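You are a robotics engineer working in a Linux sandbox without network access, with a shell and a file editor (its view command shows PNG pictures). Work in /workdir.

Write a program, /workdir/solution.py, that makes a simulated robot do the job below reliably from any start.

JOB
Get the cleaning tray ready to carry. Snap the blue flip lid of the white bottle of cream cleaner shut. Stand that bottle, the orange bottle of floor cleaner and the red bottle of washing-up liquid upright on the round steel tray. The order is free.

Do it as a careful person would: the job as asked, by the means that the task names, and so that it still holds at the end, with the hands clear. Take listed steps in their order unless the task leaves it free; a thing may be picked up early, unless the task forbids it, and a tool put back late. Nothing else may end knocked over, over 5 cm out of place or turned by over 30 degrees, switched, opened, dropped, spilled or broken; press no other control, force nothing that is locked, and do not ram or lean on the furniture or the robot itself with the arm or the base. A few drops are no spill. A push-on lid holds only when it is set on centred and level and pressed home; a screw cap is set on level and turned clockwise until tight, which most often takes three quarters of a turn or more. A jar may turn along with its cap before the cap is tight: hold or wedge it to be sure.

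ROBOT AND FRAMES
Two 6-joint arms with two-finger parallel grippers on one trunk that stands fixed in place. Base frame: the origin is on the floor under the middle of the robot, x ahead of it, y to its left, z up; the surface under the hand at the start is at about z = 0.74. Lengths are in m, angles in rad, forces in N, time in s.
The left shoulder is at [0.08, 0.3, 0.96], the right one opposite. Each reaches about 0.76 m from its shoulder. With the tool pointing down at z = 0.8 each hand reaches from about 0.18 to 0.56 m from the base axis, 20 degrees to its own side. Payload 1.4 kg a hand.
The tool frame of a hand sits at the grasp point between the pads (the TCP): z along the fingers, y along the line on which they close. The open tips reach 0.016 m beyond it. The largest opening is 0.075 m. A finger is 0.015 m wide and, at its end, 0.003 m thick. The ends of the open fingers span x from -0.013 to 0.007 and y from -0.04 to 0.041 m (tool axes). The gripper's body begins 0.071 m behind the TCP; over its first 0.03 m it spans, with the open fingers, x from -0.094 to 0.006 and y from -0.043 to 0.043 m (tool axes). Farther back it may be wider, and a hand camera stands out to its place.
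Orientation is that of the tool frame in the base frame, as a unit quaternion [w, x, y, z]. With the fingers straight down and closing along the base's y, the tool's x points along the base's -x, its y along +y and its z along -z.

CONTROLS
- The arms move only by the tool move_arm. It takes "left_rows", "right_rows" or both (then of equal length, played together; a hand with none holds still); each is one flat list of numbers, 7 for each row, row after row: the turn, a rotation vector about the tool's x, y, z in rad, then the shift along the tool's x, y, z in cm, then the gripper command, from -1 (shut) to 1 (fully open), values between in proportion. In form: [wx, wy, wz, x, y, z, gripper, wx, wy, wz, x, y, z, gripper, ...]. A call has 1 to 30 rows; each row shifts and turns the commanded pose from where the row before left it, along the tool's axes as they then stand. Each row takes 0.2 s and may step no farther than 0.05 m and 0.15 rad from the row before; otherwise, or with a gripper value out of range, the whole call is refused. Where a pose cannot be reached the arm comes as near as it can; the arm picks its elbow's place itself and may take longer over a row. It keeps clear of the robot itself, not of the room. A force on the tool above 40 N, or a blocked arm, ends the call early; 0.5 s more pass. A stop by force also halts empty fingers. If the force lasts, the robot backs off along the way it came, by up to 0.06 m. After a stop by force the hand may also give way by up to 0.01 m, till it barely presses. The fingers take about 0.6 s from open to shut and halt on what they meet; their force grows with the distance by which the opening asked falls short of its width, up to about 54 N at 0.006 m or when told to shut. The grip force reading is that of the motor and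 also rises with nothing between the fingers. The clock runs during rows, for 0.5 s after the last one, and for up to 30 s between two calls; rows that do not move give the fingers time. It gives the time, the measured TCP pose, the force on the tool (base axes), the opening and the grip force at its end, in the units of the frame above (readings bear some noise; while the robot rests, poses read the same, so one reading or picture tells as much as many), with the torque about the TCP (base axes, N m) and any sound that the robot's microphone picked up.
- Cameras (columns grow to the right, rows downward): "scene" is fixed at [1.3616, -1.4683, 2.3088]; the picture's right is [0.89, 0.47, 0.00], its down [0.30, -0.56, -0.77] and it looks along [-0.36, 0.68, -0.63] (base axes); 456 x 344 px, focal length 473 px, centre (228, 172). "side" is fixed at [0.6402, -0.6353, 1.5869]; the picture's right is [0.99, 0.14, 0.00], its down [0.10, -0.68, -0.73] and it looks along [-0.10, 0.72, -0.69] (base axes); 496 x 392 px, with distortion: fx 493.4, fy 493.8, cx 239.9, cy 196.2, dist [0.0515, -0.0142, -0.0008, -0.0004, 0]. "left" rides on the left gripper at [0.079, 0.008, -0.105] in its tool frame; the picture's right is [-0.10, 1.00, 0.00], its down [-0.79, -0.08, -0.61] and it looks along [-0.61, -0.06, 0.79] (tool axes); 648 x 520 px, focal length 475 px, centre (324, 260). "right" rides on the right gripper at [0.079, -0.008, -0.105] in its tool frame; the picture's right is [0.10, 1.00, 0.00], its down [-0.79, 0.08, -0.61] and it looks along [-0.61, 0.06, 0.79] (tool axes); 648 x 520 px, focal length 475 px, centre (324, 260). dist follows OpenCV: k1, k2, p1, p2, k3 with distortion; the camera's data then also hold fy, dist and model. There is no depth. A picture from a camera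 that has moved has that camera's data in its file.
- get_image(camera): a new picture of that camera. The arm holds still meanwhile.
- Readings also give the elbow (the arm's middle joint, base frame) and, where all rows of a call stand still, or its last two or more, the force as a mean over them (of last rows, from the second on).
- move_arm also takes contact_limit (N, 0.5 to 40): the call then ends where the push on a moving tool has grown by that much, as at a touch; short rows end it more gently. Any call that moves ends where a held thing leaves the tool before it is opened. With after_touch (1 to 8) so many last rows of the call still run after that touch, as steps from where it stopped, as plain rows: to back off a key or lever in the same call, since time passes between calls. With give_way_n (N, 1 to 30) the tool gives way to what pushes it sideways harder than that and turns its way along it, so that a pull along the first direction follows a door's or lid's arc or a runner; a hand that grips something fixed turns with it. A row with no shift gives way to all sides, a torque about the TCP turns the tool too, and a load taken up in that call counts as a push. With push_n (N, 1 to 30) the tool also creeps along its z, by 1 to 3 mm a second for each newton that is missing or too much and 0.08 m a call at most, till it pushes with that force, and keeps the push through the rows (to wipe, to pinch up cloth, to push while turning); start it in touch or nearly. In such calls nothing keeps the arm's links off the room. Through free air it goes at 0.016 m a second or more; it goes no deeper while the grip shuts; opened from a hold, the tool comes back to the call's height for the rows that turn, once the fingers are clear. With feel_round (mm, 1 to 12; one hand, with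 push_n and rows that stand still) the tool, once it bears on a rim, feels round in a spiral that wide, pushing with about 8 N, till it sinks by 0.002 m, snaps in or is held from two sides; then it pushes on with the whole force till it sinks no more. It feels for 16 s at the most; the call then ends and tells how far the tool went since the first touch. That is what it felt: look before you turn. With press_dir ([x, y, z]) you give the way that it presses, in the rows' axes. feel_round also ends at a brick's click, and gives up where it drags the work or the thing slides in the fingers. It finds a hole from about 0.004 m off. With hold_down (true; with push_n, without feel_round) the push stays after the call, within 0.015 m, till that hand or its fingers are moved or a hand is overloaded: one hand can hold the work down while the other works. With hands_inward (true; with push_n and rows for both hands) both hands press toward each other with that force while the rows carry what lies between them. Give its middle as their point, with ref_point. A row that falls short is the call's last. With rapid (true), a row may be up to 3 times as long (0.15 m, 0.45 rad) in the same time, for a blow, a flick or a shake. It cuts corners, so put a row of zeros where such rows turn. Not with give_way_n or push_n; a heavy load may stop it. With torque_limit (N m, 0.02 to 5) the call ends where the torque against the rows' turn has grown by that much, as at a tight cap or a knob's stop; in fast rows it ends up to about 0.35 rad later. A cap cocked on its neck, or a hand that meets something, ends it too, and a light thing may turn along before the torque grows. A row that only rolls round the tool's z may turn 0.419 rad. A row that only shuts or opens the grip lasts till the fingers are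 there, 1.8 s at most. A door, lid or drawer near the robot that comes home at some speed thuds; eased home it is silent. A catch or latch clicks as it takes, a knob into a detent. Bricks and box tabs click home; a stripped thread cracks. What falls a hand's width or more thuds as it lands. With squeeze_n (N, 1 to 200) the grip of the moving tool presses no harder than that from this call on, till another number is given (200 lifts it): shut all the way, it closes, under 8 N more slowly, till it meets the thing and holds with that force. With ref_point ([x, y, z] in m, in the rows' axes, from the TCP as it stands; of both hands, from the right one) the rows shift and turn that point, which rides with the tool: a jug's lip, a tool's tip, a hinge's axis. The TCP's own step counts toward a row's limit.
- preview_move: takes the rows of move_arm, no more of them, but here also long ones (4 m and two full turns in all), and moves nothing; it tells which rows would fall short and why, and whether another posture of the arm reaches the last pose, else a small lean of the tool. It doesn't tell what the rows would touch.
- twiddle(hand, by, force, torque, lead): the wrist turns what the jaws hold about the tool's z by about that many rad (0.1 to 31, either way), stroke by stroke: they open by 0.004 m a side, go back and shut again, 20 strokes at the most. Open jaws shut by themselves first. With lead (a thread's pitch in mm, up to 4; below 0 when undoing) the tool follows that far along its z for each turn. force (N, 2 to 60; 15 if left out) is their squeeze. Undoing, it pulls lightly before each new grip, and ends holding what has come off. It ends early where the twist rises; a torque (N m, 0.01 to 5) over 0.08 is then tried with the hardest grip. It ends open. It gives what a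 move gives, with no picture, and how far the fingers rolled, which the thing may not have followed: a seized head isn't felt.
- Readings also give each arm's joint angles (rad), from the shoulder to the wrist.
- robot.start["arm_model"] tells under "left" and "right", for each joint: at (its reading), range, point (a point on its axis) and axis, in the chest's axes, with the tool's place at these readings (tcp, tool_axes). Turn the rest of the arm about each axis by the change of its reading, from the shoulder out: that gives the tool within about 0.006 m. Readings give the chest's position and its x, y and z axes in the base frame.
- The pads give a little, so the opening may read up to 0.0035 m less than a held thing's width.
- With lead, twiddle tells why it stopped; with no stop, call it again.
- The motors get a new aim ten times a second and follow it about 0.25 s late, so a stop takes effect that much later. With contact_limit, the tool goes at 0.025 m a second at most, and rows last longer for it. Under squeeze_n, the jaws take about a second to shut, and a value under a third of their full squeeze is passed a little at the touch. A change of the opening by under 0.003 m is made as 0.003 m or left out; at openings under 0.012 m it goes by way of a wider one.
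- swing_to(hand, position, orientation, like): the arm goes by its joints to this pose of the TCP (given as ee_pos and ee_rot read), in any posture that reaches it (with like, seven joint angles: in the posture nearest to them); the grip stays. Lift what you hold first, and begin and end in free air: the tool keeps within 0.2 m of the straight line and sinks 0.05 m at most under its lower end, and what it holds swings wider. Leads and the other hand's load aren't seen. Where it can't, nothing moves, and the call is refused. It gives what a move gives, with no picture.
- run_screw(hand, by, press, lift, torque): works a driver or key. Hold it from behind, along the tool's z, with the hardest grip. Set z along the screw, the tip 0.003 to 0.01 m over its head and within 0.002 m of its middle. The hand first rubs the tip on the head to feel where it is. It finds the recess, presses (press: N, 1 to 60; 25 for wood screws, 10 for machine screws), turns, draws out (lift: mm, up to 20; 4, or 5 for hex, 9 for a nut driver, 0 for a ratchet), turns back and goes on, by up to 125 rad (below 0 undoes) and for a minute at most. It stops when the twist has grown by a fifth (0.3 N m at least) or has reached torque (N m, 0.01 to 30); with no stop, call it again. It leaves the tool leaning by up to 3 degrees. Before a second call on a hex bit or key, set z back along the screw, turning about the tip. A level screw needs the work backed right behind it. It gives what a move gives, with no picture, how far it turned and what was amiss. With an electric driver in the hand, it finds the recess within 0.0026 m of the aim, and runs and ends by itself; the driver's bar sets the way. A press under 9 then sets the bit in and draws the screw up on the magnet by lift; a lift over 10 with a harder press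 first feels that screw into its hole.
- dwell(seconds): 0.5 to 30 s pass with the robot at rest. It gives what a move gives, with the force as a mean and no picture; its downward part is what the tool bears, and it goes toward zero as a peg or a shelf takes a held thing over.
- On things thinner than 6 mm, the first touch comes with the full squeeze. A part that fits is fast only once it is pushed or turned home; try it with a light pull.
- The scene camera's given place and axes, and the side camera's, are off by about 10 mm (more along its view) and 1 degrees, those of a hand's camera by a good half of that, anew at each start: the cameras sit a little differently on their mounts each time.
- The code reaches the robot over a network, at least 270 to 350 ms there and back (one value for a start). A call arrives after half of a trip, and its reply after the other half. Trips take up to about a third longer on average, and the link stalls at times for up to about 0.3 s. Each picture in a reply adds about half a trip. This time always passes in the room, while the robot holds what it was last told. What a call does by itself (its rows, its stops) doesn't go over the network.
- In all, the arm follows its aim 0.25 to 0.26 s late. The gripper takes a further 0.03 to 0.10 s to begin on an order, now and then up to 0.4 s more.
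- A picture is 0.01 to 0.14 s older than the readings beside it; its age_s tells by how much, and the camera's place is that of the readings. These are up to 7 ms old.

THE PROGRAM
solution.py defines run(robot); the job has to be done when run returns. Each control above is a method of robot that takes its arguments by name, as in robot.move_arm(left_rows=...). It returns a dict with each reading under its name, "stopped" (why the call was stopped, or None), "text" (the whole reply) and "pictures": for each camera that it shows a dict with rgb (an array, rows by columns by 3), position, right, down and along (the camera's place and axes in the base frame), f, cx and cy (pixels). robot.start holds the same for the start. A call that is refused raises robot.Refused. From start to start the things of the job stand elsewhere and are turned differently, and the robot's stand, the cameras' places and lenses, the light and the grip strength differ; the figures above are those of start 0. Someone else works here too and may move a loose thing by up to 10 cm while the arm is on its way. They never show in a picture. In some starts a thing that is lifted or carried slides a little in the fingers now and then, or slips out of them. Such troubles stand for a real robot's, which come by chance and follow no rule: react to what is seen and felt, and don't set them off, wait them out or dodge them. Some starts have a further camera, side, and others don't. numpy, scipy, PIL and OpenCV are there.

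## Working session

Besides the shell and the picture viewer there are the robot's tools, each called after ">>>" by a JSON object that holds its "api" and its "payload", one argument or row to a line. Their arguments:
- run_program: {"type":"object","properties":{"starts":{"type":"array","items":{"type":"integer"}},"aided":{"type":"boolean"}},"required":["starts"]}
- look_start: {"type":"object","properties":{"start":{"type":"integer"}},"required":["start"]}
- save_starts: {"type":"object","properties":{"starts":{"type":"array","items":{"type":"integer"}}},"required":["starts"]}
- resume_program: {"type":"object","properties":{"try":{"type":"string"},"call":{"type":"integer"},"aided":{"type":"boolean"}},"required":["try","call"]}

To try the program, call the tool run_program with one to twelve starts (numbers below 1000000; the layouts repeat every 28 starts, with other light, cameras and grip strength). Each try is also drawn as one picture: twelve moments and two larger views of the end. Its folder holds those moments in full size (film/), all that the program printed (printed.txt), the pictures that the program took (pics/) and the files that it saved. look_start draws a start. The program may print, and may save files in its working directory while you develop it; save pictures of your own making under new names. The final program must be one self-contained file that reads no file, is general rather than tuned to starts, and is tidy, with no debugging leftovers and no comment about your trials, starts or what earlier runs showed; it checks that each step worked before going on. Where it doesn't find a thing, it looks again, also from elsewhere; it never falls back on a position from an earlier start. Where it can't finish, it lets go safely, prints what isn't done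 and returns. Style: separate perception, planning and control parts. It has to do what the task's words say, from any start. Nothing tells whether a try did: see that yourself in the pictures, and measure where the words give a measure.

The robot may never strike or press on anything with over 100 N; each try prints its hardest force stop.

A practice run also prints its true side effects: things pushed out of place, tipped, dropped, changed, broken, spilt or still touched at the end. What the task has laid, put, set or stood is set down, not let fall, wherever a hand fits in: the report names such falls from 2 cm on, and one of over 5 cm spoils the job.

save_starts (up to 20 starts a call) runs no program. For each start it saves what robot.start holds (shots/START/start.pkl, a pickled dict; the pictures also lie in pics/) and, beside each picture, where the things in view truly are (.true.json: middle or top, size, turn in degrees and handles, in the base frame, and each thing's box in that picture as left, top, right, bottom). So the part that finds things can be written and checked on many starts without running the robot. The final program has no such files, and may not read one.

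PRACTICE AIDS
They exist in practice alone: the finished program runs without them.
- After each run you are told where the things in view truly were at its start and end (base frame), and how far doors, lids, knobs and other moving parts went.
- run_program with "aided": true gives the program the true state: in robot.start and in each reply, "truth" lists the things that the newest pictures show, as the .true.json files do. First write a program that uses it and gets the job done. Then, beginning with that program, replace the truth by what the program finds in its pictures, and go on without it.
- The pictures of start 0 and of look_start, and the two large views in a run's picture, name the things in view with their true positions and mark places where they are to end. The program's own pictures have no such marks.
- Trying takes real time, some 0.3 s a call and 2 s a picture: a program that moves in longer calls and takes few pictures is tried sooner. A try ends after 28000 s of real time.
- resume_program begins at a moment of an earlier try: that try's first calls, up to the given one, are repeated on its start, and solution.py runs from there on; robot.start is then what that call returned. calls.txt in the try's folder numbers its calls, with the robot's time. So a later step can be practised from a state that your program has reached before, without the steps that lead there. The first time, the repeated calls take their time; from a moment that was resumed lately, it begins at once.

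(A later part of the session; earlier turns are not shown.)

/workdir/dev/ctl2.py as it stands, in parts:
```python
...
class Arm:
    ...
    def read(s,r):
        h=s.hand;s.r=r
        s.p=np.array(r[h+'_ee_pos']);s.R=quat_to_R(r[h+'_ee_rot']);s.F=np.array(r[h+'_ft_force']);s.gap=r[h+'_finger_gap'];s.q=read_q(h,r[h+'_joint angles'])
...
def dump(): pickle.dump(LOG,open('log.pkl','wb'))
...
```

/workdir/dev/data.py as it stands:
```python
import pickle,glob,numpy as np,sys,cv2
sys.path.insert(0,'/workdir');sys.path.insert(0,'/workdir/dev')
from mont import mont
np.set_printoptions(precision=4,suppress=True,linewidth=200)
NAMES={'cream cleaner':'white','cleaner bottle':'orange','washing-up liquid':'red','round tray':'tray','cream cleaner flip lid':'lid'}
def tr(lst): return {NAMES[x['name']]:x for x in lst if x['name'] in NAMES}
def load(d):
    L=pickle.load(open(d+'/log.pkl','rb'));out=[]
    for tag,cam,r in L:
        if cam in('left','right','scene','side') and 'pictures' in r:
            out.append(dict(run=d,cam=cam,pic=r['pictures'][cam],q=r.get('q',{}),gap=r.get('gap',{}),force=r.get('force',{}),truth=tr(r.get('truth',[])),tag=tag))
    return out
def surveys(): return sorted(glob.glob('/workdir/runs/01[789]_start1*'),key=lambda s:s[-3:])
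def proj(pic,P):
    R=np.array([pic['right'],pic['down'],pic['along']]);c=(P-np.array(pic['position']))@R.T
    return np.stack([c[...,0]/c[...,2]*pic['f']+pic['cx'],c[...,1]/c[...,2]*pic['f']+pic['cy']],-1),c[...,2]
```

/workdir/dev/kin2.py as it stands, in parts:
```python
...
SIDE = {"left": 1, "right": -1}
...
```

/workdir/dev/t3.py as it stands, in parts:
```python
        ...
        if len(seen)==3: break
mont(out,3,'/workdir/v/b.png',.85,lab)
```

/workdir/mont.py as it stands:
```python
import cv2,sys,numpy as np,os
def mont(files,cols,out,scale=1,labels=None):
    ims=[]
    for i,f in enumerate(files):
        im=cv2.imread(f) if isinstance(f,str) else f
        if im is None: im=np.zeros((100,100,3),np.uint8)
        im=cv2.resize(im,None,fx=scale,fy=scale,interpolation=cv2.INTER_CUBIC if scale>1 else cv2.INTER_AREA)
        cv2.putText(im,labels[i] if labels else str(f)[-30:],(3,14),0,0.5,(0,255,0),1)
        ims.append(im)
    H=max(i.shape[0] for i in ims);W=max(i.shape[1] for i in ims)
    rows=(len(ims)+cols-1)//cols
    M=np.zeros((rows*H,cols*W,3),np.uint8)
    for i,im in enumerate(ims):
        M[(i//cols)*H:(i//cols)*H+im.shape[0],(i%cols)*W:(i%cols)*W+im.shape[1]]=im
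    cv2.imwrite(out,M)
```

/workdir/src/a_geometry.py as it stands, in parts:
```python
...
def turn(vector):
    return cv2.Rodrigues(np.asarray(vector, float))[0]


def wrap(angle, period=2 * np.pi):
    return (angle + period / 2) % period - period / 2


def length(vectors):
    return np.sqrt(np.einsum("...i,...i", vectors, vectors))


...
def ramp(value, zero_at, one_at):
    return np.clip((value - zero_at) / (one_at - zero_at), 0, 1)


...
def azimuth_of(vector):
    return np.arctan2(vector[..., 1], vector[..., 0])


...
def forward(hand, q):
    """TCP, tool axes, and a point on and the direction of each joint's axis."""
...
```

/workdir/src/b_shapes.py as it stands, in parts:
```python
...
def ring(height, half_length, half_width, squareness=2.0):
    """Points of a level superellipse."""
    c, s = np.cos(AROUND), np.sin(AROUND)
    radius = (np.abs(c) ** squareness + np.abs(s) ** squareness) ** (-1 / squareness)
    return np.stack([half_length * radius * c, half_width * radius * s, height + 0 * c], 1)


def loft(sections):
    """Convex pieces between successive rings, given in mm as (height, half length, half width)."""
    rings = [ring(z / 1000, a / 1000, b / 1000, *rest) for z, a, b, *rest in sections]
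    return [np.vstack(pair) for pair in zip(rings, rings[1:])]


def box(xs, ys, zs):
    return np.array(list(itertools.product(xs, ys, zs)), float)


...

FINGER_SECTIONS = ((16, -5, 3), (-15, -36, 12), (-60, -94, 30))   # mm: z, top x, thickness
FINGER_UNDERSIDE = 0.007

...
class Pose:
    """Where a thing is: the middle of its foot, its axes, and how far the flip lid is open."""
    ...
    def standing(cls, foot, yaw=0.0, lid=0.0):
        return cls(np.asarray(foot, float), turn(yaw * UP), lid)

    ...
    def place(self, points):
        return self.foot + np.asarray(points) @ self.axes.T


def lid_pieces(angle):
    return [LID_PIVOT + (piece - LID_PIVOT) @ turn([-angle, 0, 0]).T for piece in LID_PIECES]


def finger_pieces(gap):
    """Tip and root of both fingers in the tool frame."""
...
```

View /workdir/v/a.png

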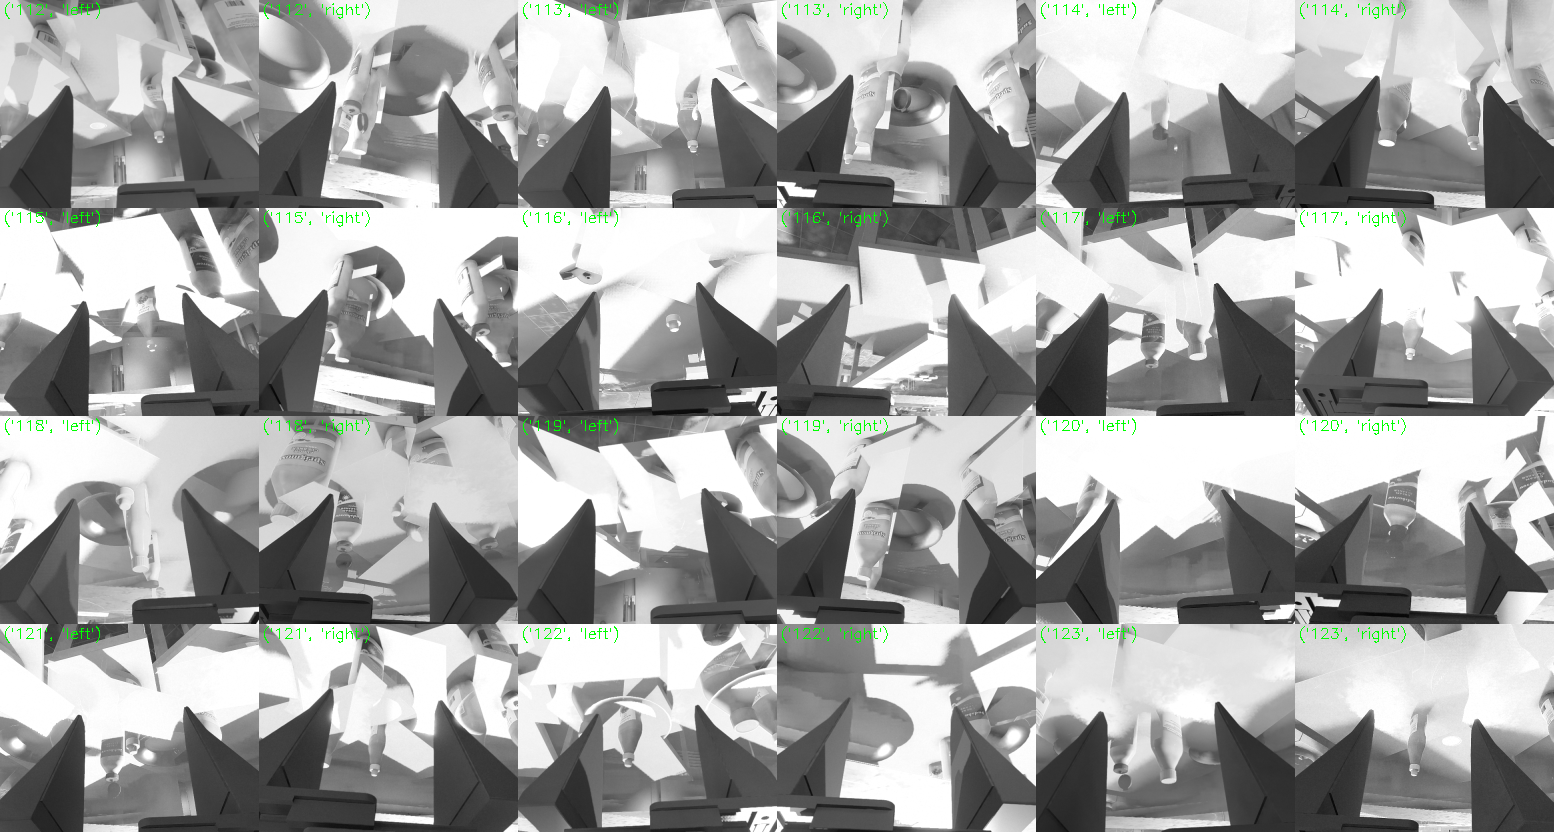

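```bash
cd /workdir/src; cat > c_vision.py <<'E'


# ======================================================================================
# Perception: pictures and outlines
# ======================================================================================

PAINTS = ("white", "orange", "red", "blue", "steel")
DIRECTIONS = 8


def paint_likeness(rgb):
    """For colours in 0..1, how well each fits each paint (last axis, in the order of PAINTS)."""
    hsv = cv2.cvtColor(np.ascontiguousarray(rgb, np.float32), cv2.COLOR_RGB2HSV)
    hue, saturation, value = wrap(hsv[..., 0] - 90, 360) + 90, hsv[..., 1], hsv[..., 2]
    lit = ramp(value, 0.05, 0.15)
    return np.stack([ramp(saturation, 0.5, 0.3) * ramp(value, 0.15, 0.3),
                     ramp(hue, 8, 15) * ramp(hue, 55, 45) * ramp(saturation, 0.3, 0.55) * lit,
                     ramp(hue, -25, -15) * ramp(hue, 20, 12) * ramp(saturation, 0.3, 0.55) * lit,
                     ramp(hue, 185, 200) * ramp(hue, 270, 250) * ramp(saturation, 0.15, 0.35) * ramp(value, 0.02, 0.08),
                     np.ones_like(value)], -1).astype(np.float32)


class View:
    """A picture with the place and the axes (right, down, along) of its camera."""

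    def __init__(self, camera, picture):
        self.camera = camera
        self.focal, self.centre = float(picture["f"]), np.array([picture["cx"], picture["cy"]], float) - 0.5
        rgb = np.asarray(picture["rgb"])[..., :3].astype(np.float32) / 255
        self.size = np.array(rgb.shape[1::-1])
        self.usable = np.ones(rgb.shape[:2], np.uint8)
        if picture.get("dist") is not None:
            rgb = self._straighten(rgb, picture)
        self.rgb = cv2.GaussianBlur(rgb, (0, 0), 0.6)
        axes = np.array([picture["right"], picture["down"], picture["along"]], float).T
        self.told_position, self.told_axes = np.array(picture["position"], float), Rotation.from_matrix(axes).as_matrix()
        self.position, self.axes = self.told_position, self.told_axes
        self._layers = {}

    def _straighten(self, rgb, picture):
        ideal = np.array([[self.focal, 0, self.centre[0]], [0, self.focal, self.centre[1]], [0, 0, 1]])
        real = ideal.copy()
        real[1, 1] = picture.get("fy", self.focal)
        maps = cv2.initUndistortRectifyMap(real, np.array(picture["dist"], float), None, ideal,
                                           tuple(int(n) for n in self.size), cv2.CV_32FC1)
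        self.usable = cv2.remap(self.usable, *maps, cv2.INTER_NEAREST)
        return cv2.remap(rgb, *maps, cv2.INTER_CUBIC, borderMode=cv2.BORDER_REPLICATE).clip(0, 1)

    def depth(self, points):
        return (points - self.position) @ self.axes[:, 2]

    def project(self, points):
        local = (points - self.position) @ self.axes
        return self.centre + self.focal * local[..., :2] / np.maximum(local[..., 2:], 0.01)

    def shows(self, pixels):
        column, row = np.moveaxis(np.rint(np.clip(pixels, 0, self.size - 1)).astype(int), -1, 0)
        inside = (column > 2) & (row > 2) & (column < self.size[0] - 3) & (row < self.size[1] - 3)
        return inside & (self.usable[row, column] > 0)

    def sample(self, pixels):
        return cv2.remap(self.rgb, pixels.astype(np.float32), None, cv2.INTER_LINEAR, borderMode=cv2.BORDER_REPLICATE)

    def layers(self, shrink):
        """Edge strength for each direction and likeness to each paint, in a smaller picture."""
        if shrink not in self._layers:
            rgb = cv2.resize(self.rgb, None, fx=1 / shrink, fy=1 / shrink, interpolation=cv2.INTER_AREA)
            dx, dy = (cv2.Sobel(rgb, cv2.CV_32F, *order, scale=1 / 8) for order in ((1, 0), (0, 1)))
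            angles = np.arange(DIRECTIONS) * np.pi / DIRECTIONS
            slope = np.stack([length(dx * np.cos(a) + dy * np.sin(a)) for a in angles], -1).astype(np.float32)
            steepest = slope.max(-1, keepdims=True)
            noise = 0.006 + 0.02 * rgb.mean(-1, keepdims=True)
            edges = (slope / (steepest + 1e-6)) ** 8 * steepest ** 2 / (steepest ** 2 + noise ** 2)
            self._layers[shrink] = edges, paint_likeness(rgb)
        return self._layers[shrink]

    def evidence(self, pixels, normals, paints, shrink):
        """For outline points, 0..1: is there an edge of that direction with that paint inside it?"""
        edges, likeness = self.layers(shrink)
        limit = np.array(edges.shape[1::-1]) - 1

        def cell(offset):
            index = np.rint(np.clip((pixels + 0.5) / shrink - 0.5 + offset * normals, 0, limit)).astype(np.intp)
            return index[..., 1], index[..., 0]

        direction = np.rint(azimuth_of(normals) * DIRECTIONS / np.pi).astype(np.intp) % DIRECTIONS
        return edges[(*cell(0), direction)] * likeness[(*cell(-1.6), paints)]


@dataclass
class Outline:
    """Points on the visible outline of a thing, with the outward normals in the picture."""
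    points: np.ndarray
    pixels: np.ndarray
    normals: np.ndarray
    paints: np.ndarray
    on_lid: np.ndarray

    def __len__(self):
        return len(self.points)

    def __getitem__(self, chosen):
        return Outline(*(column[chosen] for column in vars(self).values()))

    @staticmethod
    def join(outlines):
        return Outline(*map(np.concatenate, zip(*(vars(outline).values() for outline in outlines))))


class Polygon:
    """The picture of a convex piece."""

    def __init__(self, view, points):
        pixels = view.project(points)
        order = cv2.convexHull(pixels.astype(np.float32), returnPoints=False)[:, 0]
        self.points, self.corners = points[order], pixels[order]
        sides = np.roll(self.corners, -1, 0) - self.corners
        self.lengths = length(sides) + 1e-9
        self.normals = sides[:, ::-1] * [1, -1] / self.lengths[:, None]

    def distance(self, pixels):
        return (pixels @ self.normals.T - dot(self.corners, self.normals)).max(1)

    def outline(self, view, spacing, paint, on_lid=False):
        ends = np.cumsum(self.lengths)
        count = int(np.clip(ends[-1] / spacing, 4, 400))
        along = (np.arange(count) + 0.5) * ends[-1] / count
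        side = np.searchsorted(ends, along)
        share = ((ends[side] - along) / self.lengths[side])[:, None]
        points = share * self.points[side] + (1 - share) * np.roll(self.points, -1, 0)[side]
        return Outline(points, view.project(points), self.normals[side],
                       np.full(count, PAINTS.index(paint)), np.full(count, on_lid))


BODY_PIECES = {name: loft(bottle.body) for name, bottle in BOTTLES.items()}
CAP_PIECES = {name: loft(bottle.cap) for name, bottle in BOTTLES.items()}


def clear_of(polygons, pixels, margin):
    clear = np.ones(len(pixels), bool)
    for polygon in polygons:
        clear &= polygon.distance(pixels) > margin
    return clear


def bottle_figure(view, name, pose, spacing):
    """The polygons that a bottle covers, and its outline with the border between cap and body."""
    bottle = BOTTLES[name]
    lid = lid_pieces(pose.lid) if name == "white" else []
    body, cap, lid = ([Polygon(view, pose.place(piece)) for piece in pieces]
                      for pieces in (BODY_PIECES[name], CAP_PIECES[name], lid))
    lower = Outline.join([polygon.outline(view, spacing, bottle.paint) for polygon in body])
    upper = Outline.join([polygon.outline(view, spacing / 2, bottle.cap_paint, polygon in lid) for polygon in cap + lid])
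    lower = lower[clear_of(body, lower.pixels + 0.1 * lower.normals, 0) & clear_of(cap + lid, lower.pixels, 1)]
    upper = upper[clear_of(cap + lid + body * (bottle.cap_paint == bottle.paint), upper.pixels + 0.1 * upper.normals, 0)]
    return body + cap + lid, Outline.join([lower, upper])


def behind_tray_wall(view, tray, points):
    rim = tray.foot[2] + TRAY_RIM[0, 2]
    share = (rim - points[:, 2]) / np.maximum(view.position[2] - points[:, 2], 1e-3)
    crossing = points + share[:, None] * (view.position - points)
    inside, crosses_inside = (length((p - tray.foot)[:, :2]) < TRAY_RIM[0, 0] for p in (points, crossing))
    return (points[:, 2] < rim - 0.002) & (inside != crosses_inside)


def outlines(view, poses, spacing=0.006):
    """The outline of each thing, less what the others or the robot hide."""
    found, covers = {}, {}
    for name, pose in poses.items():
        depth = view.depth(pose.place([[0, 0, 0.0], [0, 0, 0.22 * (name in BOTTLES)]]))
        if depth.max() < 0.08:
            continue
        step = max(2.0, spacing * view.focal / max(depth.mean(), 0.25))
        if name == "tray":
            found[name] = Outline.join([Polygon(view, pose.place(circle)).outline(view, 1.5 * step, "steel")
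                                        for circle in (TRAY_RIM, TRAY_FLOOR)])
        else:
            covers[name], found[name] = bottle_figure(view, name, pose, step)
    for name, outline in found.items():
        outline = outline[view.shows(outline.pixels) & (view.depth(outline.points) > 0.05)]
        places = outline.points if name == "tray" else poses[name].foot + 0 * outline.points
        away = length((places - view.position)[:, :2])
        seen = ~behind_tray_wall(view, poses["tray"], outline.points) if "tray" in poses else away >= 0
        for other, polygons in covers.items():
            if other != name:
                in_front = away < length((poses[other].foot - view.position)[:2])
                seen &= in_front | clear_of(polygons, outline.pixels, 2.5)
        found[name] = outline[seen]
    return {name: outline for name, outline in found.items() if len(outline) >= 8}


def find_edges(view, outline, reach):
    """For each outline point, how far out the picture's edge lies (px) and how clear it is (0..1)."""
    step = max(0.5, reach / 8)
    depth = int(np.ceil(2.0 / step))
    offsets = np.arange(-int(reach / step) - depth, int(reach / step) + depth + 1) * step
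    line = outline.pixels[:, None] + offsets[:, None] * outline.normals[:, None]
    tangents = outline.normals[:, None, ::-1] * [-1, 1]
    before, middle, after = (view.sample(line + shift * tangents) for shift in (-1.2, 0, 1.2))
    colour = (before + middle + after) / 3
    slope, skew = length(np.gradient(colour, step, axis=1)), length(after - before) / 2.4
    likeness = np.take_along_axis(paint_likeness(colour), outline.paints[:, None, None], 2)[..., 0]
    noise = 0.006 + 0.02 * colour.mean(-1)
    clear = slope ** 2 / (slope ** 2 + noise ** 2 + 4 * skew ** 2) * np.roll(likeness, depth, 1)
    clear *= (slope >= np.roll(slope, 1, 1)) & (slope > np.roll(slope, -1, 1)) & (np.abs(offsets) <= reach)
    contrast = 1 + np.roll(likeness, depth, 1) - np.roll(likeness, -depth, 1)
    best = np.argmax(clear * contrast * np.sqrt(slope) * np.exp(-(offsets / reach) ** 2), 1).clip(1, len(offsets) - 2)
    rows = np.arange(len(best))
    low, peak, high = (slope[rows, best + k] for k in (-1, 0, 1))
    fraction = np.clip((high - low) / np.maximum(2 * (2 * peak - low - high), 1e-9), -0.5, 0.5)
    return offsets[best] + fraction * step, clear[rows, best]
E
cd ../dev; cat > off.py <<'E'
from data import *
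import types
def core(files='a_geometry b_shapes c_vision'):
    m=types.ModuleType('core');sys.modules['core']=m
    for f in files.split(): exec(compile(open(f'/workdir/src/{f}.py').read(),f,'exec'),m.__dict__)
    return m
def truth_poses(S,T):
    P={}
    for n in S.THINGS:
        if n not in T: continue
        t=T[n]
        if t['tilt']>0: continue
        P[n]=S.Pose.standing([*t['centre'][:2],t['foot_top_z'][0]],np.radians(t['yaw']),np.radians(T['lid']['now']) if n=='white' and 'lid' in T else 0)
    return P
def draw(S,view,outs,edges=None,scale=1):
    im=cv2.resize((view.rgb[:,:,::-1]*255).astype('u1'),None,fx=scale,fy=scale,interpolation=cv2.INTER_CUBIC)
    im[cv2.resize(view.usable,im.shape[1::-1],interpolation=cv2.INTER_NEAREST)==0]//=2
    for n,o in outs.items():
        for p in o.pixels: cv2.circle(im,tuple(np.rint((p+.5)*scale-.5).astype(int).tolist()),1 if scale>1 else 0,(0,255,0),-1)
    return im
E
cat > t5.py <<'E'
from off import *
S=core()
# tips by template, mean offset and overlay
res=[];ims=[]
for d in surveys():
    V=load(d)
    for h in('left','right'):
        W=[v for v in V if v['cam']==h]
        im=np.max([v['pic']['rgb'].max(2) for v in W],0).astype('f4')
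        v=S.View(h,W[0]['pic']);p,R=S.forward(h,W[0]['q'][h])[:2]
        s=S.SIDE[h];v.position=np.array([.079,.008*s,-.105]);v.axes=R.T@v.axes
        mask=np.zeros(im.shape,'u1')
        for pc in S.finger_pieces(.075): cv2.fillConvexPoly(mask,np.rint(S.Polygon(v,pc).corners*16).astype('i4'),255,cv2.LINE_AA,4)
        row=[]
        for side in(-1,1):
            tip=v.project(np.array([.007,side*.039,.016]));c,r=np.rint(tip).astype(int)
            T=255-mask[r-12:r+36,c-24:c+24].astype('f4');A=np.log(im[r-72:r+96,c-84:c+84]+10)
            m=cv2.matchTemplate(A,T,cv2.TM_CCOEFF_NORMED);_,mx,_,loc=cv2.minMaxLoc(m);row+=[loc[0]-60,loc[1]-60,mx]
            if len(ims)<24:
                c2,r2=c+loc[0]-60,r+loc[1]-60;crop=cv2.cvtColor(cv2.resize(im[r2-12:r2+70,c2-40:c2+40].astype('u1'),None,fx=3,fy=3,interpolation=cv2.INTER_CUBIC),cv2.COLOR_GRAY2BGR)
                mm=cv2.resize(mask[r-12:r+70,c-40:c+40],None,fx=3,fy=3,interpolation=cv2.INTER_CUBIC)>127
                cv2.drawContours(crop,cv2.findContours(mm.astype('u1'),cv2.RETR_LIST,cv2.CHAIN_APPROX_NONE)[0],-1,(0,0,255));ims.append(crop)
        res.append(row)
res=np.array(res)
for k in(0,1): print(res[k::2].mean(0),res[k::2].std(0),res[k::2].min(0))
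print((res[:,3]-res[:,0]).mean(),(res[:,3]-res[:,0]).std())
mont(ims[:12],6,'/workdir/v/a.png',1,['']*12)
E
python t5.py
```

```text
[-3.3214  9.7143  0.9057 -0.0357  7.1786  0.9062] [17.1403 13.0435  0.0617 14.7005 17.3515  0.0564] [-29.     -14.       0.7066 -26.     -31.       0.7382]
[-5.3214  6.8929  0.8893 -3.8214  7.7143  0.8803] [10.7107 14.8332  0.0658 12.6775 14.305   0.0628] [-28.     -26.       0.6827 -26.     -20.       0.7336]
2.392857142857143 13.458505769624665
```

View /workdir/v/a.png

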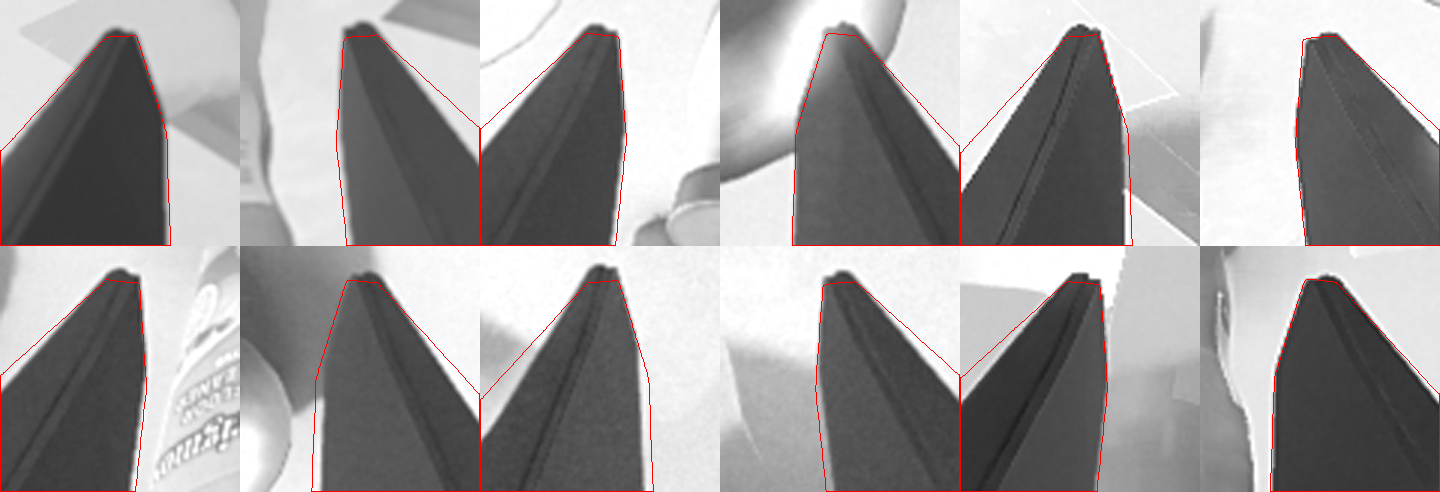

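```bash
cd /workdir/dev; sed -i 's/FINGER_SECTIONS = ((16, -5, 3), (-15, -36, 12), (-60, -94, 30))/FINGER_SECTIONS = ((16, -5, 3), (-15, -36, 9), (-60, -94, 30))/; s/FINGER_UNDERSIDE = 0.007/FINGER_UNDERSIDE = 0.0055/' ../src/b_shapes.py
cat > camfit.py <<'E'
from off import *
S=core()
def tips(h,W):
    im=np.max([v['pic']['rgb'].max(2) for v in W],0).astype('f4')
    v=S.View(h,W[0]['pic']);p,R=S.forward(h,W[0]['q'][h])[:2]
    s=S.SIDE[h];v.position=np.array([.079,.008*s,-.105]);v.axes=R.T@v.axes
    mask=np.zeros(im.shape,'u1')
    for pc in S.finger_pieces(.075): cv2.fillConvexPoly(mask,np.rint(S.Polygon(v,pc).corners*16).astype('i4'),255,cv2.LINE_AA,4)
    P=np.array([[.0055,side*.039,.016] for side in(-1,1)]);uv=[]
    for tip in v.project(P):
        c,r=np.rint(tip).astype(int)
        T=255-mask[r-12:r+30,c-22:c+22].astype('f4');A=np.log(im[r-72:r+90,c-82:c+82]+10)
        m=cv2.matchTemplate(A,T,cv2.TM_CCOEFF_NORMED);_,mx,_,loc=cv2.minMaxLoc(m);uv.append(tip+np.array(loc)-60)
    from scipy.optimize import least_squares
    p0,A0=v.position.copy(),v.axes.copy()
    def f(x):
        v.position=p0+x[3:];v.axes=S.turn(x[:3])@A0
        return np.r_[(v.project(P)-uv).ravel()/.8,x[:3]/.009,x[3:]/.005]
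    x=least_squares(f,np.zeros(6)).x;f(x)
    return x,v.position,v.axes
def mask_fingers(v,mount,gap):
    p,A=v.position,v.axes;v.position,v.axes=mount
    m=np.zeros_like(v.usable)
    for pc in S.finger_pieces(gap)+[S.box((-.094,.007),(-.06,.06),(-.085,-.058))]: cv2.fillConvexPoly(m,np.rint(S.Polygon(v,pc).corners).astype('i4'),1)
    v.usable[cv2.dilate(m,np.ones((13,13)))>0]=0;v.position,v.axes=p,A
def align(v,poses,span,rolls,shrink):
    us=v.usable;v.usable=np.ones_like(us);O=S.outlines(v,poses,.012);v.usable=us
    if not O: return 0
    o=S.Outline.join(list(O.values()));best=(-1e9,)
    rays=(o.points-v.position)@v.axes;g=np.arange(-span,span+1e-6,shrink/v.focal)
    for roll in rolls:
        Rs=np.array([S.turn([a,b,roll]) for a in g for b in g]);loc=np.einsum('nk,hkj->hnj',rays,Rs)
        px=v.centre+v.focal*loc[...,:2]/loc[...,2:];n=o.normals@S.turn([0,0,roll])[:2,:2]
        sc=((v.evidence(px,n,o.paints,shrink)-.25)*v.shows(px)).sum(1);k=sc.argmax()
        if sc[k]>best[0]: best=(sc[k],Rs[k])
    v.axes=v.axes@best[1];return best[0]
def refine(v,poses,reaches,sp=.01,sr=.06):
    for reach in reaches:
        O=S.outlines(v,poses)
        if not O: return None
        o=S.Outline.join(list(O.values()));off,w=S.find_edges(v,o,reach)
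        loc=(o.points-v.position)@v.axes
        g=np.c_[o.normals,-S.dot(o.normals,loc[:,:2])/loc[:,2]]*(v.focal/loc[:,2:])@v.axes.T
        J=np.c_[-np.cross(o.points-v.position,g),-g,o.paints!=4]
        x0=np.r_[S.Rotation.from_matrix(v.axes@v.told_axes.T).as_rotvec(),v.position-v.told_position,0];Pi=np.diag(1/np.r_[[sr]*3,[sp]*3,.4]**2);dx=np.zeros(7)
        for it in range(4):
            r=off-J@dx;sg=max(.6,reach/4);ww=w/(1+(r/sg)**2)/sg**2*.2
            H=J.T@(J*ww[:,None])+Pi;dx=np.linalg.solve(H,J.T@(ww*off)-Pi@x0)
        v.axes=S.turn(dx[:3])@v.axes;v.position=v.position+dx[3:6]
    r=off-J@dx
    return dict(cov=np.linalg.inv(H),grow=dx[6],support=np.mean(w*(abs(r)<1.5)),n=len(o),names=list(O),x=x0[:6]+dx[:6])
if __name__=='__main__':
    import time
    out=[];t0=time.time()
    for d in surveys():
        V=load(d);M={h:tips(h,[v for v in V if v['cam']==h]) for h in S.HANDS}
        T={}
        for v in V: T.update(v['truth'])
        poses=truth_poses(S,T)
        for k,e in enumerate(V):
            v=S.View(e['cam'],e['pic']);hand=e['cam'] in S.HANDS
            if hand:
                x,p,A=M[e['cam']];mask_fingers(v,(p,A),.075);tp,tR=S.forward(e['cam'],e['q'][e['cam']])[:2]
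                v.position=v.position+tR@x[3:];v.axes=S.turn(tR@x[:3])@v.axes;v.told_position,v.told_axes=v.position,v.axes
                sc=align(v,poses,.1,np.radians([-6,-3,0,3,6]),4);r=refine(v,poses,[10,8,6,4,3,2.5,2.5])
            else:
                sc=align(v,poses,.045,np.radians([-1.5,0,1.5]),2);r=refine(v,poses,[4,3,2.5,2,2],.012,.02)
            if r: out.append(dict(r,run=d,k=k,cam=e['cam'],pos=v.position,axes=v.axes,told=(v.told_position,v.told_axes),q=e['q'].get(e['cam']),score=sc,mount=M.get(e['cam']),poses={n:vars(p) for n,p in poses.items()}))
        print(d[-3:],' '.join(f"{o['cam'][:2]}:{o['n']}/{o['support']:.2f}" for o in out if o['run']==d),round(time.time()-t0),flush=True)
    pickle.dump(out,open('cams.pkl','wb'))
E
python camfit.py
```

```text
112 ri:47/0.90 le:262/0.61 le:429/0.51 le:27/0.62 sc:517/0.76 si:508/0.74 ri:343/0.75 ri:429/0.70 1
113 ri:112/0.70 le:280/0.64 le:297/0.67 le:135/0.61 sc:524/0.81 si:496/0.79 ri:426/0.68 ri:201/0.77 3
114 le:322/0.66 le:343/0.64 le:87/0.67 sc:501/0.71 si:507/0.74 ri:240/0.65 ri:414/0.59 4
115 ri:116/0.79 le:265/0.49 le:454/0.51 le:36/0.33 sc:506/0.84 si:543/0.57 ri:311/0.71 ri:188/0.69 5
116 le:93/0.56 le:274/0.60 le:361/0.74 sc:522/0.65 si:524/0.78 ri:165/0.59 6
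117 ri:133/0.44 le:364/0.65 le:315/0.68 le:61/0.60 sc:515/0.69 si:562/0.72 ri:411/0.59 ri:302/0.74 7
118 ri:154/0.66 le:378/0.72 le:245/0.72 le:53/0.84 sc:524/0.80 si:574/0.82 ri:347/0.66 ri:318/0.60 8
119 ri:60/0.36 le:281/0.53 le:267/0.54 le:22/0.05 sc:536/0.73 si:508/0.60 ri:266/0.75 ri:316/0.69 10
120 le:124/0.70 le:335/0.62 le:152/0.43 sc:527/0.65 si:495/0.68 ri:201/0.67 ri:345/0.58 11
121 ri:180/0.58 le:355/0.59 le:258/0.67 le:42/0.57 sc:491/0.81 si:564/0.73 ri:370/0.59 ri:243/0.61 12
122 le:158/0.69 le:386/0.64 le:266/0.68 sc:549/0.77 si:546/0.75 ri:85/0.81 ri:202/0.71 13
123 ri:143/0.81 le:363/0.63 le:216/0.60 le:41/0.67 sc:472/0.77 si:547/0.81 ri:415/0.60 ri:202/0.68 14
124 ri:121/0.83 le:240/0.60 le:411/0.50 le:38/0.07 sc:474/0.78 si:547/0.72 ri:349/0.70 ri:230/0.75 16
125 le:192/0.49 le:302/0.39 le:237/0.75 le:53/0.81 sc:510/0.62 si:544/0.62 ri:74/0.70 ri:324/0.55 17
126 le:153/0.59 le:258/0.75 le:122/0.88 sc:586/0.65 si:570/0.66 ri:177/0.63 ri:330/0.53 18
127 le:256/0.67 le:279/0.73 le:86/0.64 sc:515/0.74 si:498/0.68 ri:280/0.57 ri:275/0.62 19
128 ri:17/0.22 le:310/0.64 le:426/0.56 le:57/0.32 sc:542/0.79 si:508/0.73 ri:315/0.63 ri:384/0.64 20
129 ri:9/0.91 le:255/0.55 le:295/0.51 le:33/0.39 sc:466/0.68 si:517/0.64 ri:214/0.62 ri:270/0.56 21
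130 ri:14/0.16 le:275/0.64 le:420/0.61 le:36/0.28 sc:456/0.76 si:527/0.78 ri:310/0.65 ri:416/0.59 23
131 ri:12/0.98 le:285/0.59 le:332/0.58 le:146/0.49 sc:542/0.71 si:555/0.69 ri:271/0.45 ri:455/0.55 24
132 ri:33/0.82 le:397/0.56 le:446/0.65 le:107/0.88 sc:516/0.80 si:485/0.77 ri:337/0.65 ri:335/0.69 25
133 ri:93/0.84 le:210/0.65 le:317/0.57 le:36/0.11 sc:520/0.84 si:492/0.71 ri:260/0.77 ri:202/0.73 26
134 ri:98/0.79 le:255/0.52 le:467/0.53 le:112/0.38 sc:510/0.71 si:534/0.76 ri:340/0.64 ri:304/0.64 28
135 ri:38/0.60 le:334/0.62 le:306/0.68 le:128/0.56 sc:518/0.78 si:586/0.76 ri:366/0.56 ri:349/0.64 29
136 ri:89/0.73 le:329/0.72 le:411/0.67 le:63/0.86 sc:550/0.76 si:594/0.70 ri:283/0.72 ri:297/0.73 30
137 ri:65/0.84 le:286/0.53 le:302/0.46 le:132/0.57 sc:457/0.70 si:510/0.58 ri:494/0.71 ri:414/0.67 31
138 ri:95/0.84 le:319/0.65 le:459/0.51 le:84/0.36 sc:550/0.66 si:543/0.64 ri:344/0.66 ri:349/0.73 33
139 ri:189/0.50 le:336/0.68 le:119/0.66 sc:577/0.76 si:409/0.65 ri:330/0.56 ri:89/0.49 34
```

```bash
cd /workdir/dev; cat > shapefit.py <<'E'
from camfit import *
from scipy.optimize import least_squares
from dataclasses import replace
C=[c for c in pickle.load(open('cams.pkl','rb')) if c['cam'] in S.HANDS and c['n']>200 and c['support']>.45]
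views=[];cache={}
for c in C:
    if c['run'] not in cache: cache={c['run']:load(c['run'])}
    e=cache[c['run']][c['k']];v=S.View(c['cam'],e['pic']);mask_fingers(v,c['mount'][1:],.075)
    v.position,v.axes=c['pos'],c['axes'];v.told_position,v.told_axes=c['told'];views.append((v,{n:S.Pose(**p) for n,p in c['poses'].items()}))
print(len(views))
def setshape(name,body,cap):
    S.BOTTLES[name]=replace(S.BOTTLES[name],body=body,cap=cap);S.BODY_PIECES[name]=S.loft(body);S.CAP_PIECES[name]=S.loft(cap)
def W(x):
    n=x[0];setshape('white',((0,x[1]-x[3],x[2]-x[3],n),(x[4],x[1],x[2],n),(x[5],x[1],x[2],n),(x[6],x[7],x[8],x[9]),(x[10],x[11],x[11],2)),((x[12],x[13],x[13]),(x[14],x[13],x[13])))
    S.LID_PIVOT=np.array([0,x[15],x[16]])/1000
    S.LID_PIECES=[*S.loft(((x[17],x[18],x[18]),(x[19],x[20],x[20]))),S.box((-x[21]/1000,x[21]/1000),(-x[22]/1000,-.015),(x[23]/1000,x[23]/1000+.002))]
def O(x):
    n=x[0];setshape('orange',((0,x[1]-x[3],x[2]-x[3],n),(x[4],x[1],x[2],n),(x[5],x[1],x[2],n),(x[6],x[7],x[8],x[9]),(x[10],x[11],x[11],2),(x[12],x[11],x[11],2)),((x[12],x[13],x[13]),(x[14],x[15],x[15])))
def R(x):
    n=x[0];setshape('red',((0,x[1]-x[3],x[2]-x[3],n),(x[4],x[1],x[2],n),(x[5],x[1],x[2],n),(x[6],x[7],x[8],n),(x[9],x[1],x[2],n),(x[10],x[1],x[2],n),(x[11],x[12],x[13],x[14]),(x[15],x[16],x[16],2)),((x[15],x[17],x[17]),(x[18],x[17],x[17]),(x[18]+.1,x[19],x[19]),(x[20],x[21],x[21])))
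def T(x):
    S.TRAY_RIM,S.TRAY_FLOOR=S.ring(x[0]/1000,x[1]/1000,x[1]/1000),S.ring(x[2]/1000,x[3]/1000,x[3]/1000)
X={'white':(W,[3,40,23,4,5,152,162,37,22.5,2.8,188,18,189,20.3,205,20.5,207,205.5,20.3,217,20,6,24,208]),
 'orange':(O,[3,50,31,4,6,158,172,46,29.5,2.8,222,18,227,20,251,19.5]),
 'red':(R,[2.6,39,25,4,5,50,78,34,21.5,105,132,145,36,23.5,2.5,195,13,15,211,9.5,225,9]),'tray':(T,[44,150,4,97])}
X={k:[f,np.array(x,float),np.array(x,float)] for k,(f,x) in X.items()}
for it in range(3):
    meas={n:[] for n in X}
    for v,poses in views:
        r=refine(v,poses,[4,3])
        for n,o in S.outlines(v,poses).items():
            off,w=S.find_edges(v,o,4 if it<2 else 3);k=w>.5
            if k.sum()>15:
                if n=='tray': top=o.points[k,2]>.765
                else: top=(o.paints[k]==S.PAINTS.index(S.BOTTLES[n].cap_paint))&(n!='orange')
                meas[n].append((v,poses[n],(o.pixels+off[:,None]*o.normals)[k],top))
    for n,(f,x,x0) in X.items():
        def res(x):
            f(x);out=[]
            for v,pose,px,top in meas[n]:
                if n=='tray': a,b=[S.Polygon(v,pose.place(c)).distance(px) for c in(S.TRAY_RIM,S.TRAY_FLOOR)]
                else:
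                    b,a=[np.min([S.Polygon(v,pose.place(p)).distance(px) for p in ps],0) for ps in(S.BODY_PIECES[n],S.CAP_PIECES[n]+(S.lid_pieces(pose.lid) if n=='white' else []))]
                    if n=='orange': b=np.minimum(a,b)
                out.append(np.where(top,a,b))
            return np.r_[np.concatenate(out),(x-x0)/np.where(x0<3.1,.1,1.5)]
        r=least_squares(res,x,loss='cauchy',f_scale=.7,diff_step=None,max_nfev=4,jac=lambda x:(lambda r0:np.stack([(res(x+.05*e)-r0)/.05 for e in np.eye(len(x))],1))(res(x)));X[n][1]=r.x;f(r.x)
        print(it,n,len(meas[n]),np.median(abs(r.fun)).round(3),r.x.round(1).tolist(),flush=True)
for n in S.BOTTLES: print(n,[tuple(round(float(a),1) for a in s) for s in S.BOTTLES[n].body],[tuple(round(float(a),1) for a in s) for s in S.BOTTLES[n].cap])
ims=[]
for n in X:
    L=sorted([(v,p) for v,p in views if len(S.outlines(v,p).get(n,[]))>(90 if n!='tray' else 110)],key=lambda a:np.linalg.norm(a[0].position-a[1][n].foot))
    for v,p in L[:12:3]:
        o=S.outlines(v,p)[n];im=draw(S,v,{n:o},scale=2);lo=(o.pixels.min(0)*2-10).astype(int).clip(0);hi=(o.pixels.max(0)*2+10).astype(int);c=im[lo[1]:hi[1],lo[0]:hi[0]][::-1,::-1];s=min(380/c.shape[1],(520 if n!='tray' else 380)/c.shape[0]);ims.append(cv2.resize(c,None,fx=s,fy=s,interpolation=cv2.INTER_AREA))
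mont(ims[:8],4,'/workdir/v/a.png',1,['']*16);mont(ims[8:],4,'/workdir/v/b.png',1,['']*16)
E
time python shapefit.py
```

```text
100
0 white 85 0.862 [3.0, 40.0, 23.0, 4.0, 5.0, 152.0, 162.0, 37.0, 22.5, 2.8, 188.0, 18.0, 189.0, 20.3, 205.0, 20.5, 207.0, 205.5, 20.3, 217.0, 20.0, 6.0, 24.0, 208.0]
0 orange 95 0.757 [2.2, 49.6, 30.9, 4.0, 6.0, 158.0, 171.8, 45.7, 29.3, 2.1, 221.9, 17.8, 227.1, 19.9, 251.0, 19.4]
0 red 53 0.354 [2.5, 38.5, 24.5, 4.4, 5.0, 49.9, 77.9, 34.0, 21.5, 104.7, 131.6, 143.4, 33.1, 21.4, 1.4, 195.3, 11.3, 15.1, 210.9, 10.0, 224.9, 8.8]
0 tray 99 0.322 [43.9, 149.9, 3.9, 97.7]
1 white 85 0.539 [2.6, 39.9, 22.9, 3.9, 4.8, 151.9, 161.8, 36.7, 22.2, 2.4, 187.9, 17.8, 190.7, 19.5, 205.1, 20.2, 207.1, 205.9, 19.8, 216.4, 19.3, 6.0, 23.8, 208.0]
1 orange 94 0.435 [2.6, 49.2, 30.7, 4.2, 6.0, 159.3, 168.6, 46.8, 28.2, 2.6, 217.4, 18.2, 229.0, 19.8, 251.2, 19.2]
1 red 54 0.319 [2.6, 38.1, 24.3, 4.4, 5.1, 48.3, 76.5, 33.5, 20.3, 102.0, 131.1, 159.2, 26.0, 17.8, 2.8, 195.4, 10.8, 15.1, 210.8, 11.5, 225.0, 8.6]
1 tray 99 0.333 [43.9, 149.8, 3.8, 97.8]
2 white 85 0.339 [2.6, 39.8, 23.0, 3.8, 4.8, 151.8, 161.6, 36.5, 22.1, 1.6, 187.8, 17.7, 191.1, 19.5, 205.1, 19.9, 207.2, 206.2, 19.7, 216.0, 19.1, 6.0, 23.7, 208.0]
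2 orange 95 0.345 [2.6, 49.3, 30.8, 4.3, 5.8, 158.3, 166.9, 47.6, 28.9, 2.6, 218.5, 17.6, 228.7, 19.8, 251.2, 19.2]
2 red 53 0.261 [2.6, 38.2, 24.3, 4.5, 5.4, 45.3, 77.8, 33.9, 18.2, 99.8, 130.5, 152.8, 28.7, 19.2, 2.5, 195.4, 11.8, 15.1, 210.8, 11.7, 225.1, 8.5]
2 tray 99 0.321 [44.0, 149.8, 3.8, 97.9]
white [(0.0, 35.9, 19.2, 2.6), (4.8, 39.8, 23.0, 2.6), (151.8, 39.8, 23.0, 2.6), (161.6, 36.5, 22.1, 1.6), (187.8, 17.7, 17.7, 2.0)] [(191.1, 19.5, 19.5), (205.1, 19.5, 19.5)]
orange [(0.0, 45.0, 26.5, 2.6), (5.8, 49.3, 30.8, 2.6), (158.3, 49.3, 30.8, 2.6), (166.9, 47.6, 28.9, 2.6), (218.5, 17.6, 17.6, 2.0), (228.7, 17.6, 17.6, 2.0)] [(228.7, 19.8, 19.8), (251.2, 19.2, 19.2)]
red [(0.0, 33.8, 19.9, 2.6), (5.4, 38.2, 24.3, 2.6), (45.3, 38.2, 24.3, 2.6), (77.8, 33.9, 18.2, 2.6), (99.8, 38.2, 24.3, 2.6), (130.5, 38.2, 24.3, 2.6), (152.8, 28.7, 19.2, 2.5), (195.4, 11.8, 11.8, 2.0)] [(195.4, 15.1, 15.1), (210.8, 15.1, 15.1), (210.9, 11.7, 11.7), (225.1, 8.5, 8.5)]b_shapes:13: RuntimeWarning: divide by zero encountered in power
b_shapes:14: RuntimeWarning: invalid value encountered in multiply
b_shapes:86: RuntimeWarning: invalid value encountered in matmul

real	0m29.367s
user	0m30.208s
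sys	0m0.796s
```

```bash
cd /workdir/dev; python - <<'E'
s=open('shapefit.py').read()
a=s.index("            return np.r_[np.concatenate(out)");b=s.index("for n in S.BOTTLES: print")
s=s[:a]+'''            return np.concatenate(out)
        sig=np.where(x0<3.05,.25,np.where(x0>45,4,2.));r=res(x);J=np.stack([(res(x+.1*g*e)-r)/(.1*g) for e,g in zip(np.eye(len(x)),sig)],1);dx=0*x
        for k in range(5):
            w=.01/(1+((r+J@dx)/.8)**2);dx=np.linalg.solve(J.T@(J*w[:,None])+np.diag(1/sig**2),-J.T@(w*r)-(x-x0)/sig**2)
        x=X[n][1]=x+dx;f(x)
        if it in(0,7): print(it,n,len(meas[n]),np.median(abs(r)).round(3),x.round(1).tolist(),flush=True)
'''+s[b:]
s=s.replace('range(3):\n    meas','range(8):\n    meas').replace('4 if it<2','4 if it<5')
open('shapefit.py','w').write(s)
E
time python shapefit.py
```

```text
100
0 white 85 0.863 [2.9, 39.5, 22.6, 3.6, 4.5, 150.6, 158.5, 35.7, 21.6, 2.7, 186.8, 17.7, 191.2, 19.8, 204.8, 20.1, 207.2, 206.4, 19.9, 215.7, 19.3, 5.9, 23.4, 208.2]
0 orange 95 0.851 [2.8, 49.3, 30.6, 3.9, 5.8, 158.1, 170.3, 45.8, 28.5, 2.7, 220.1, 17.3, 227.9, 19.8, 251.0, 19.4]
0 red 53 0.458 [2.6, 38.5, 24.5, 4.2, 5.0, 49.8, 77.9, 34.0, 21.4, 104.6, 131.3, 141.8, 34.6, 22.4, 2.4, 195.3, 12.0, 15.1, 210.9, 9.8, 224.9, 8.9]
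0 tray 99 0.375 [43.9, 149.9, 3.9, 97.6]
7 white 84 0.315 [2.9, 39.4, 22.7, 3.7, 4.8, 149.8, 157.6, 35.7, 21.1, 2.7, 186.4, 17.4, 191.6, 19.7, 205.3, 19.8, 207.6, 206.7, 19.6, 215.6, 19.2, 6.2, 23.1, 207.9]
7 orange 95 0.361 [2.8, 49.0, 30.5, 4.2, 5.6, 158.2, 170.0, 45.7, 28.4, 2.7, 219.8, 17.3, 228.4, 19.8, 251.4, 19.3]
7 red 53 0.289 [2.6, 38.4, 24.4, 4.2, 5.2, 49.9, 77.9, 34.0, 21.4, 104.7, 131.0, 141.5, 34.5, 22.4, 2.4, 195.4, 11.8, 15.1, 211.0, 9.9, 224.9, 8.9]
7 tray 99 0.311 [44.0, 149.7, 3.7, 97.9]
white [(0.0, 35.7, 19.0, 2.9), (4.8, 39.4, 22.7, 2.9), (149.8, 39.4, 22.7, 2.9), (157.6, 35.7, 21.1, 2.7), (186.4, 17.4, 17.4, 2.0)] [(191.6, 19.7, 19.7), (205.3, 19.7, 19.7)]
orange [(0.0, 44.9, 26.4, 2.8), (5.6, 49.0, 30.5, 2.8), (158.2, 49.0, 30.5, 2.8), (170.0, 45.7, 28.4, 2.7), (219.8, 17.3, 17.3, 2.0), (228.4, 17.3, 17.3, 2.0)] [(228.4, 19.8, 19.8), (251.4, 19.3, 19.3)]
red [(0.0, 34.1, 20.2, 2.6), (5.2, 38.4, 24.4, 2.6), (49.9, 38.4, 24.4, 2.6), (77.9, 34.0, 21.4, 2.6), (104.7, 38.4, 24.4, 2.6), (131.0, 38.4, 24.4, 2.6), (141.5, 34.5, 22.4, 2.4), (195.4, 11.8, 11.8, 2.0)] [(195.4, 15.1, 15.1), (211.0, 15.1, 15.1), (211.1, 9.9, 9.9), (224.9, 8.9, 8.9)]
real	0m41.688s
user	0m42.422s
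sys	0m0.657s
```

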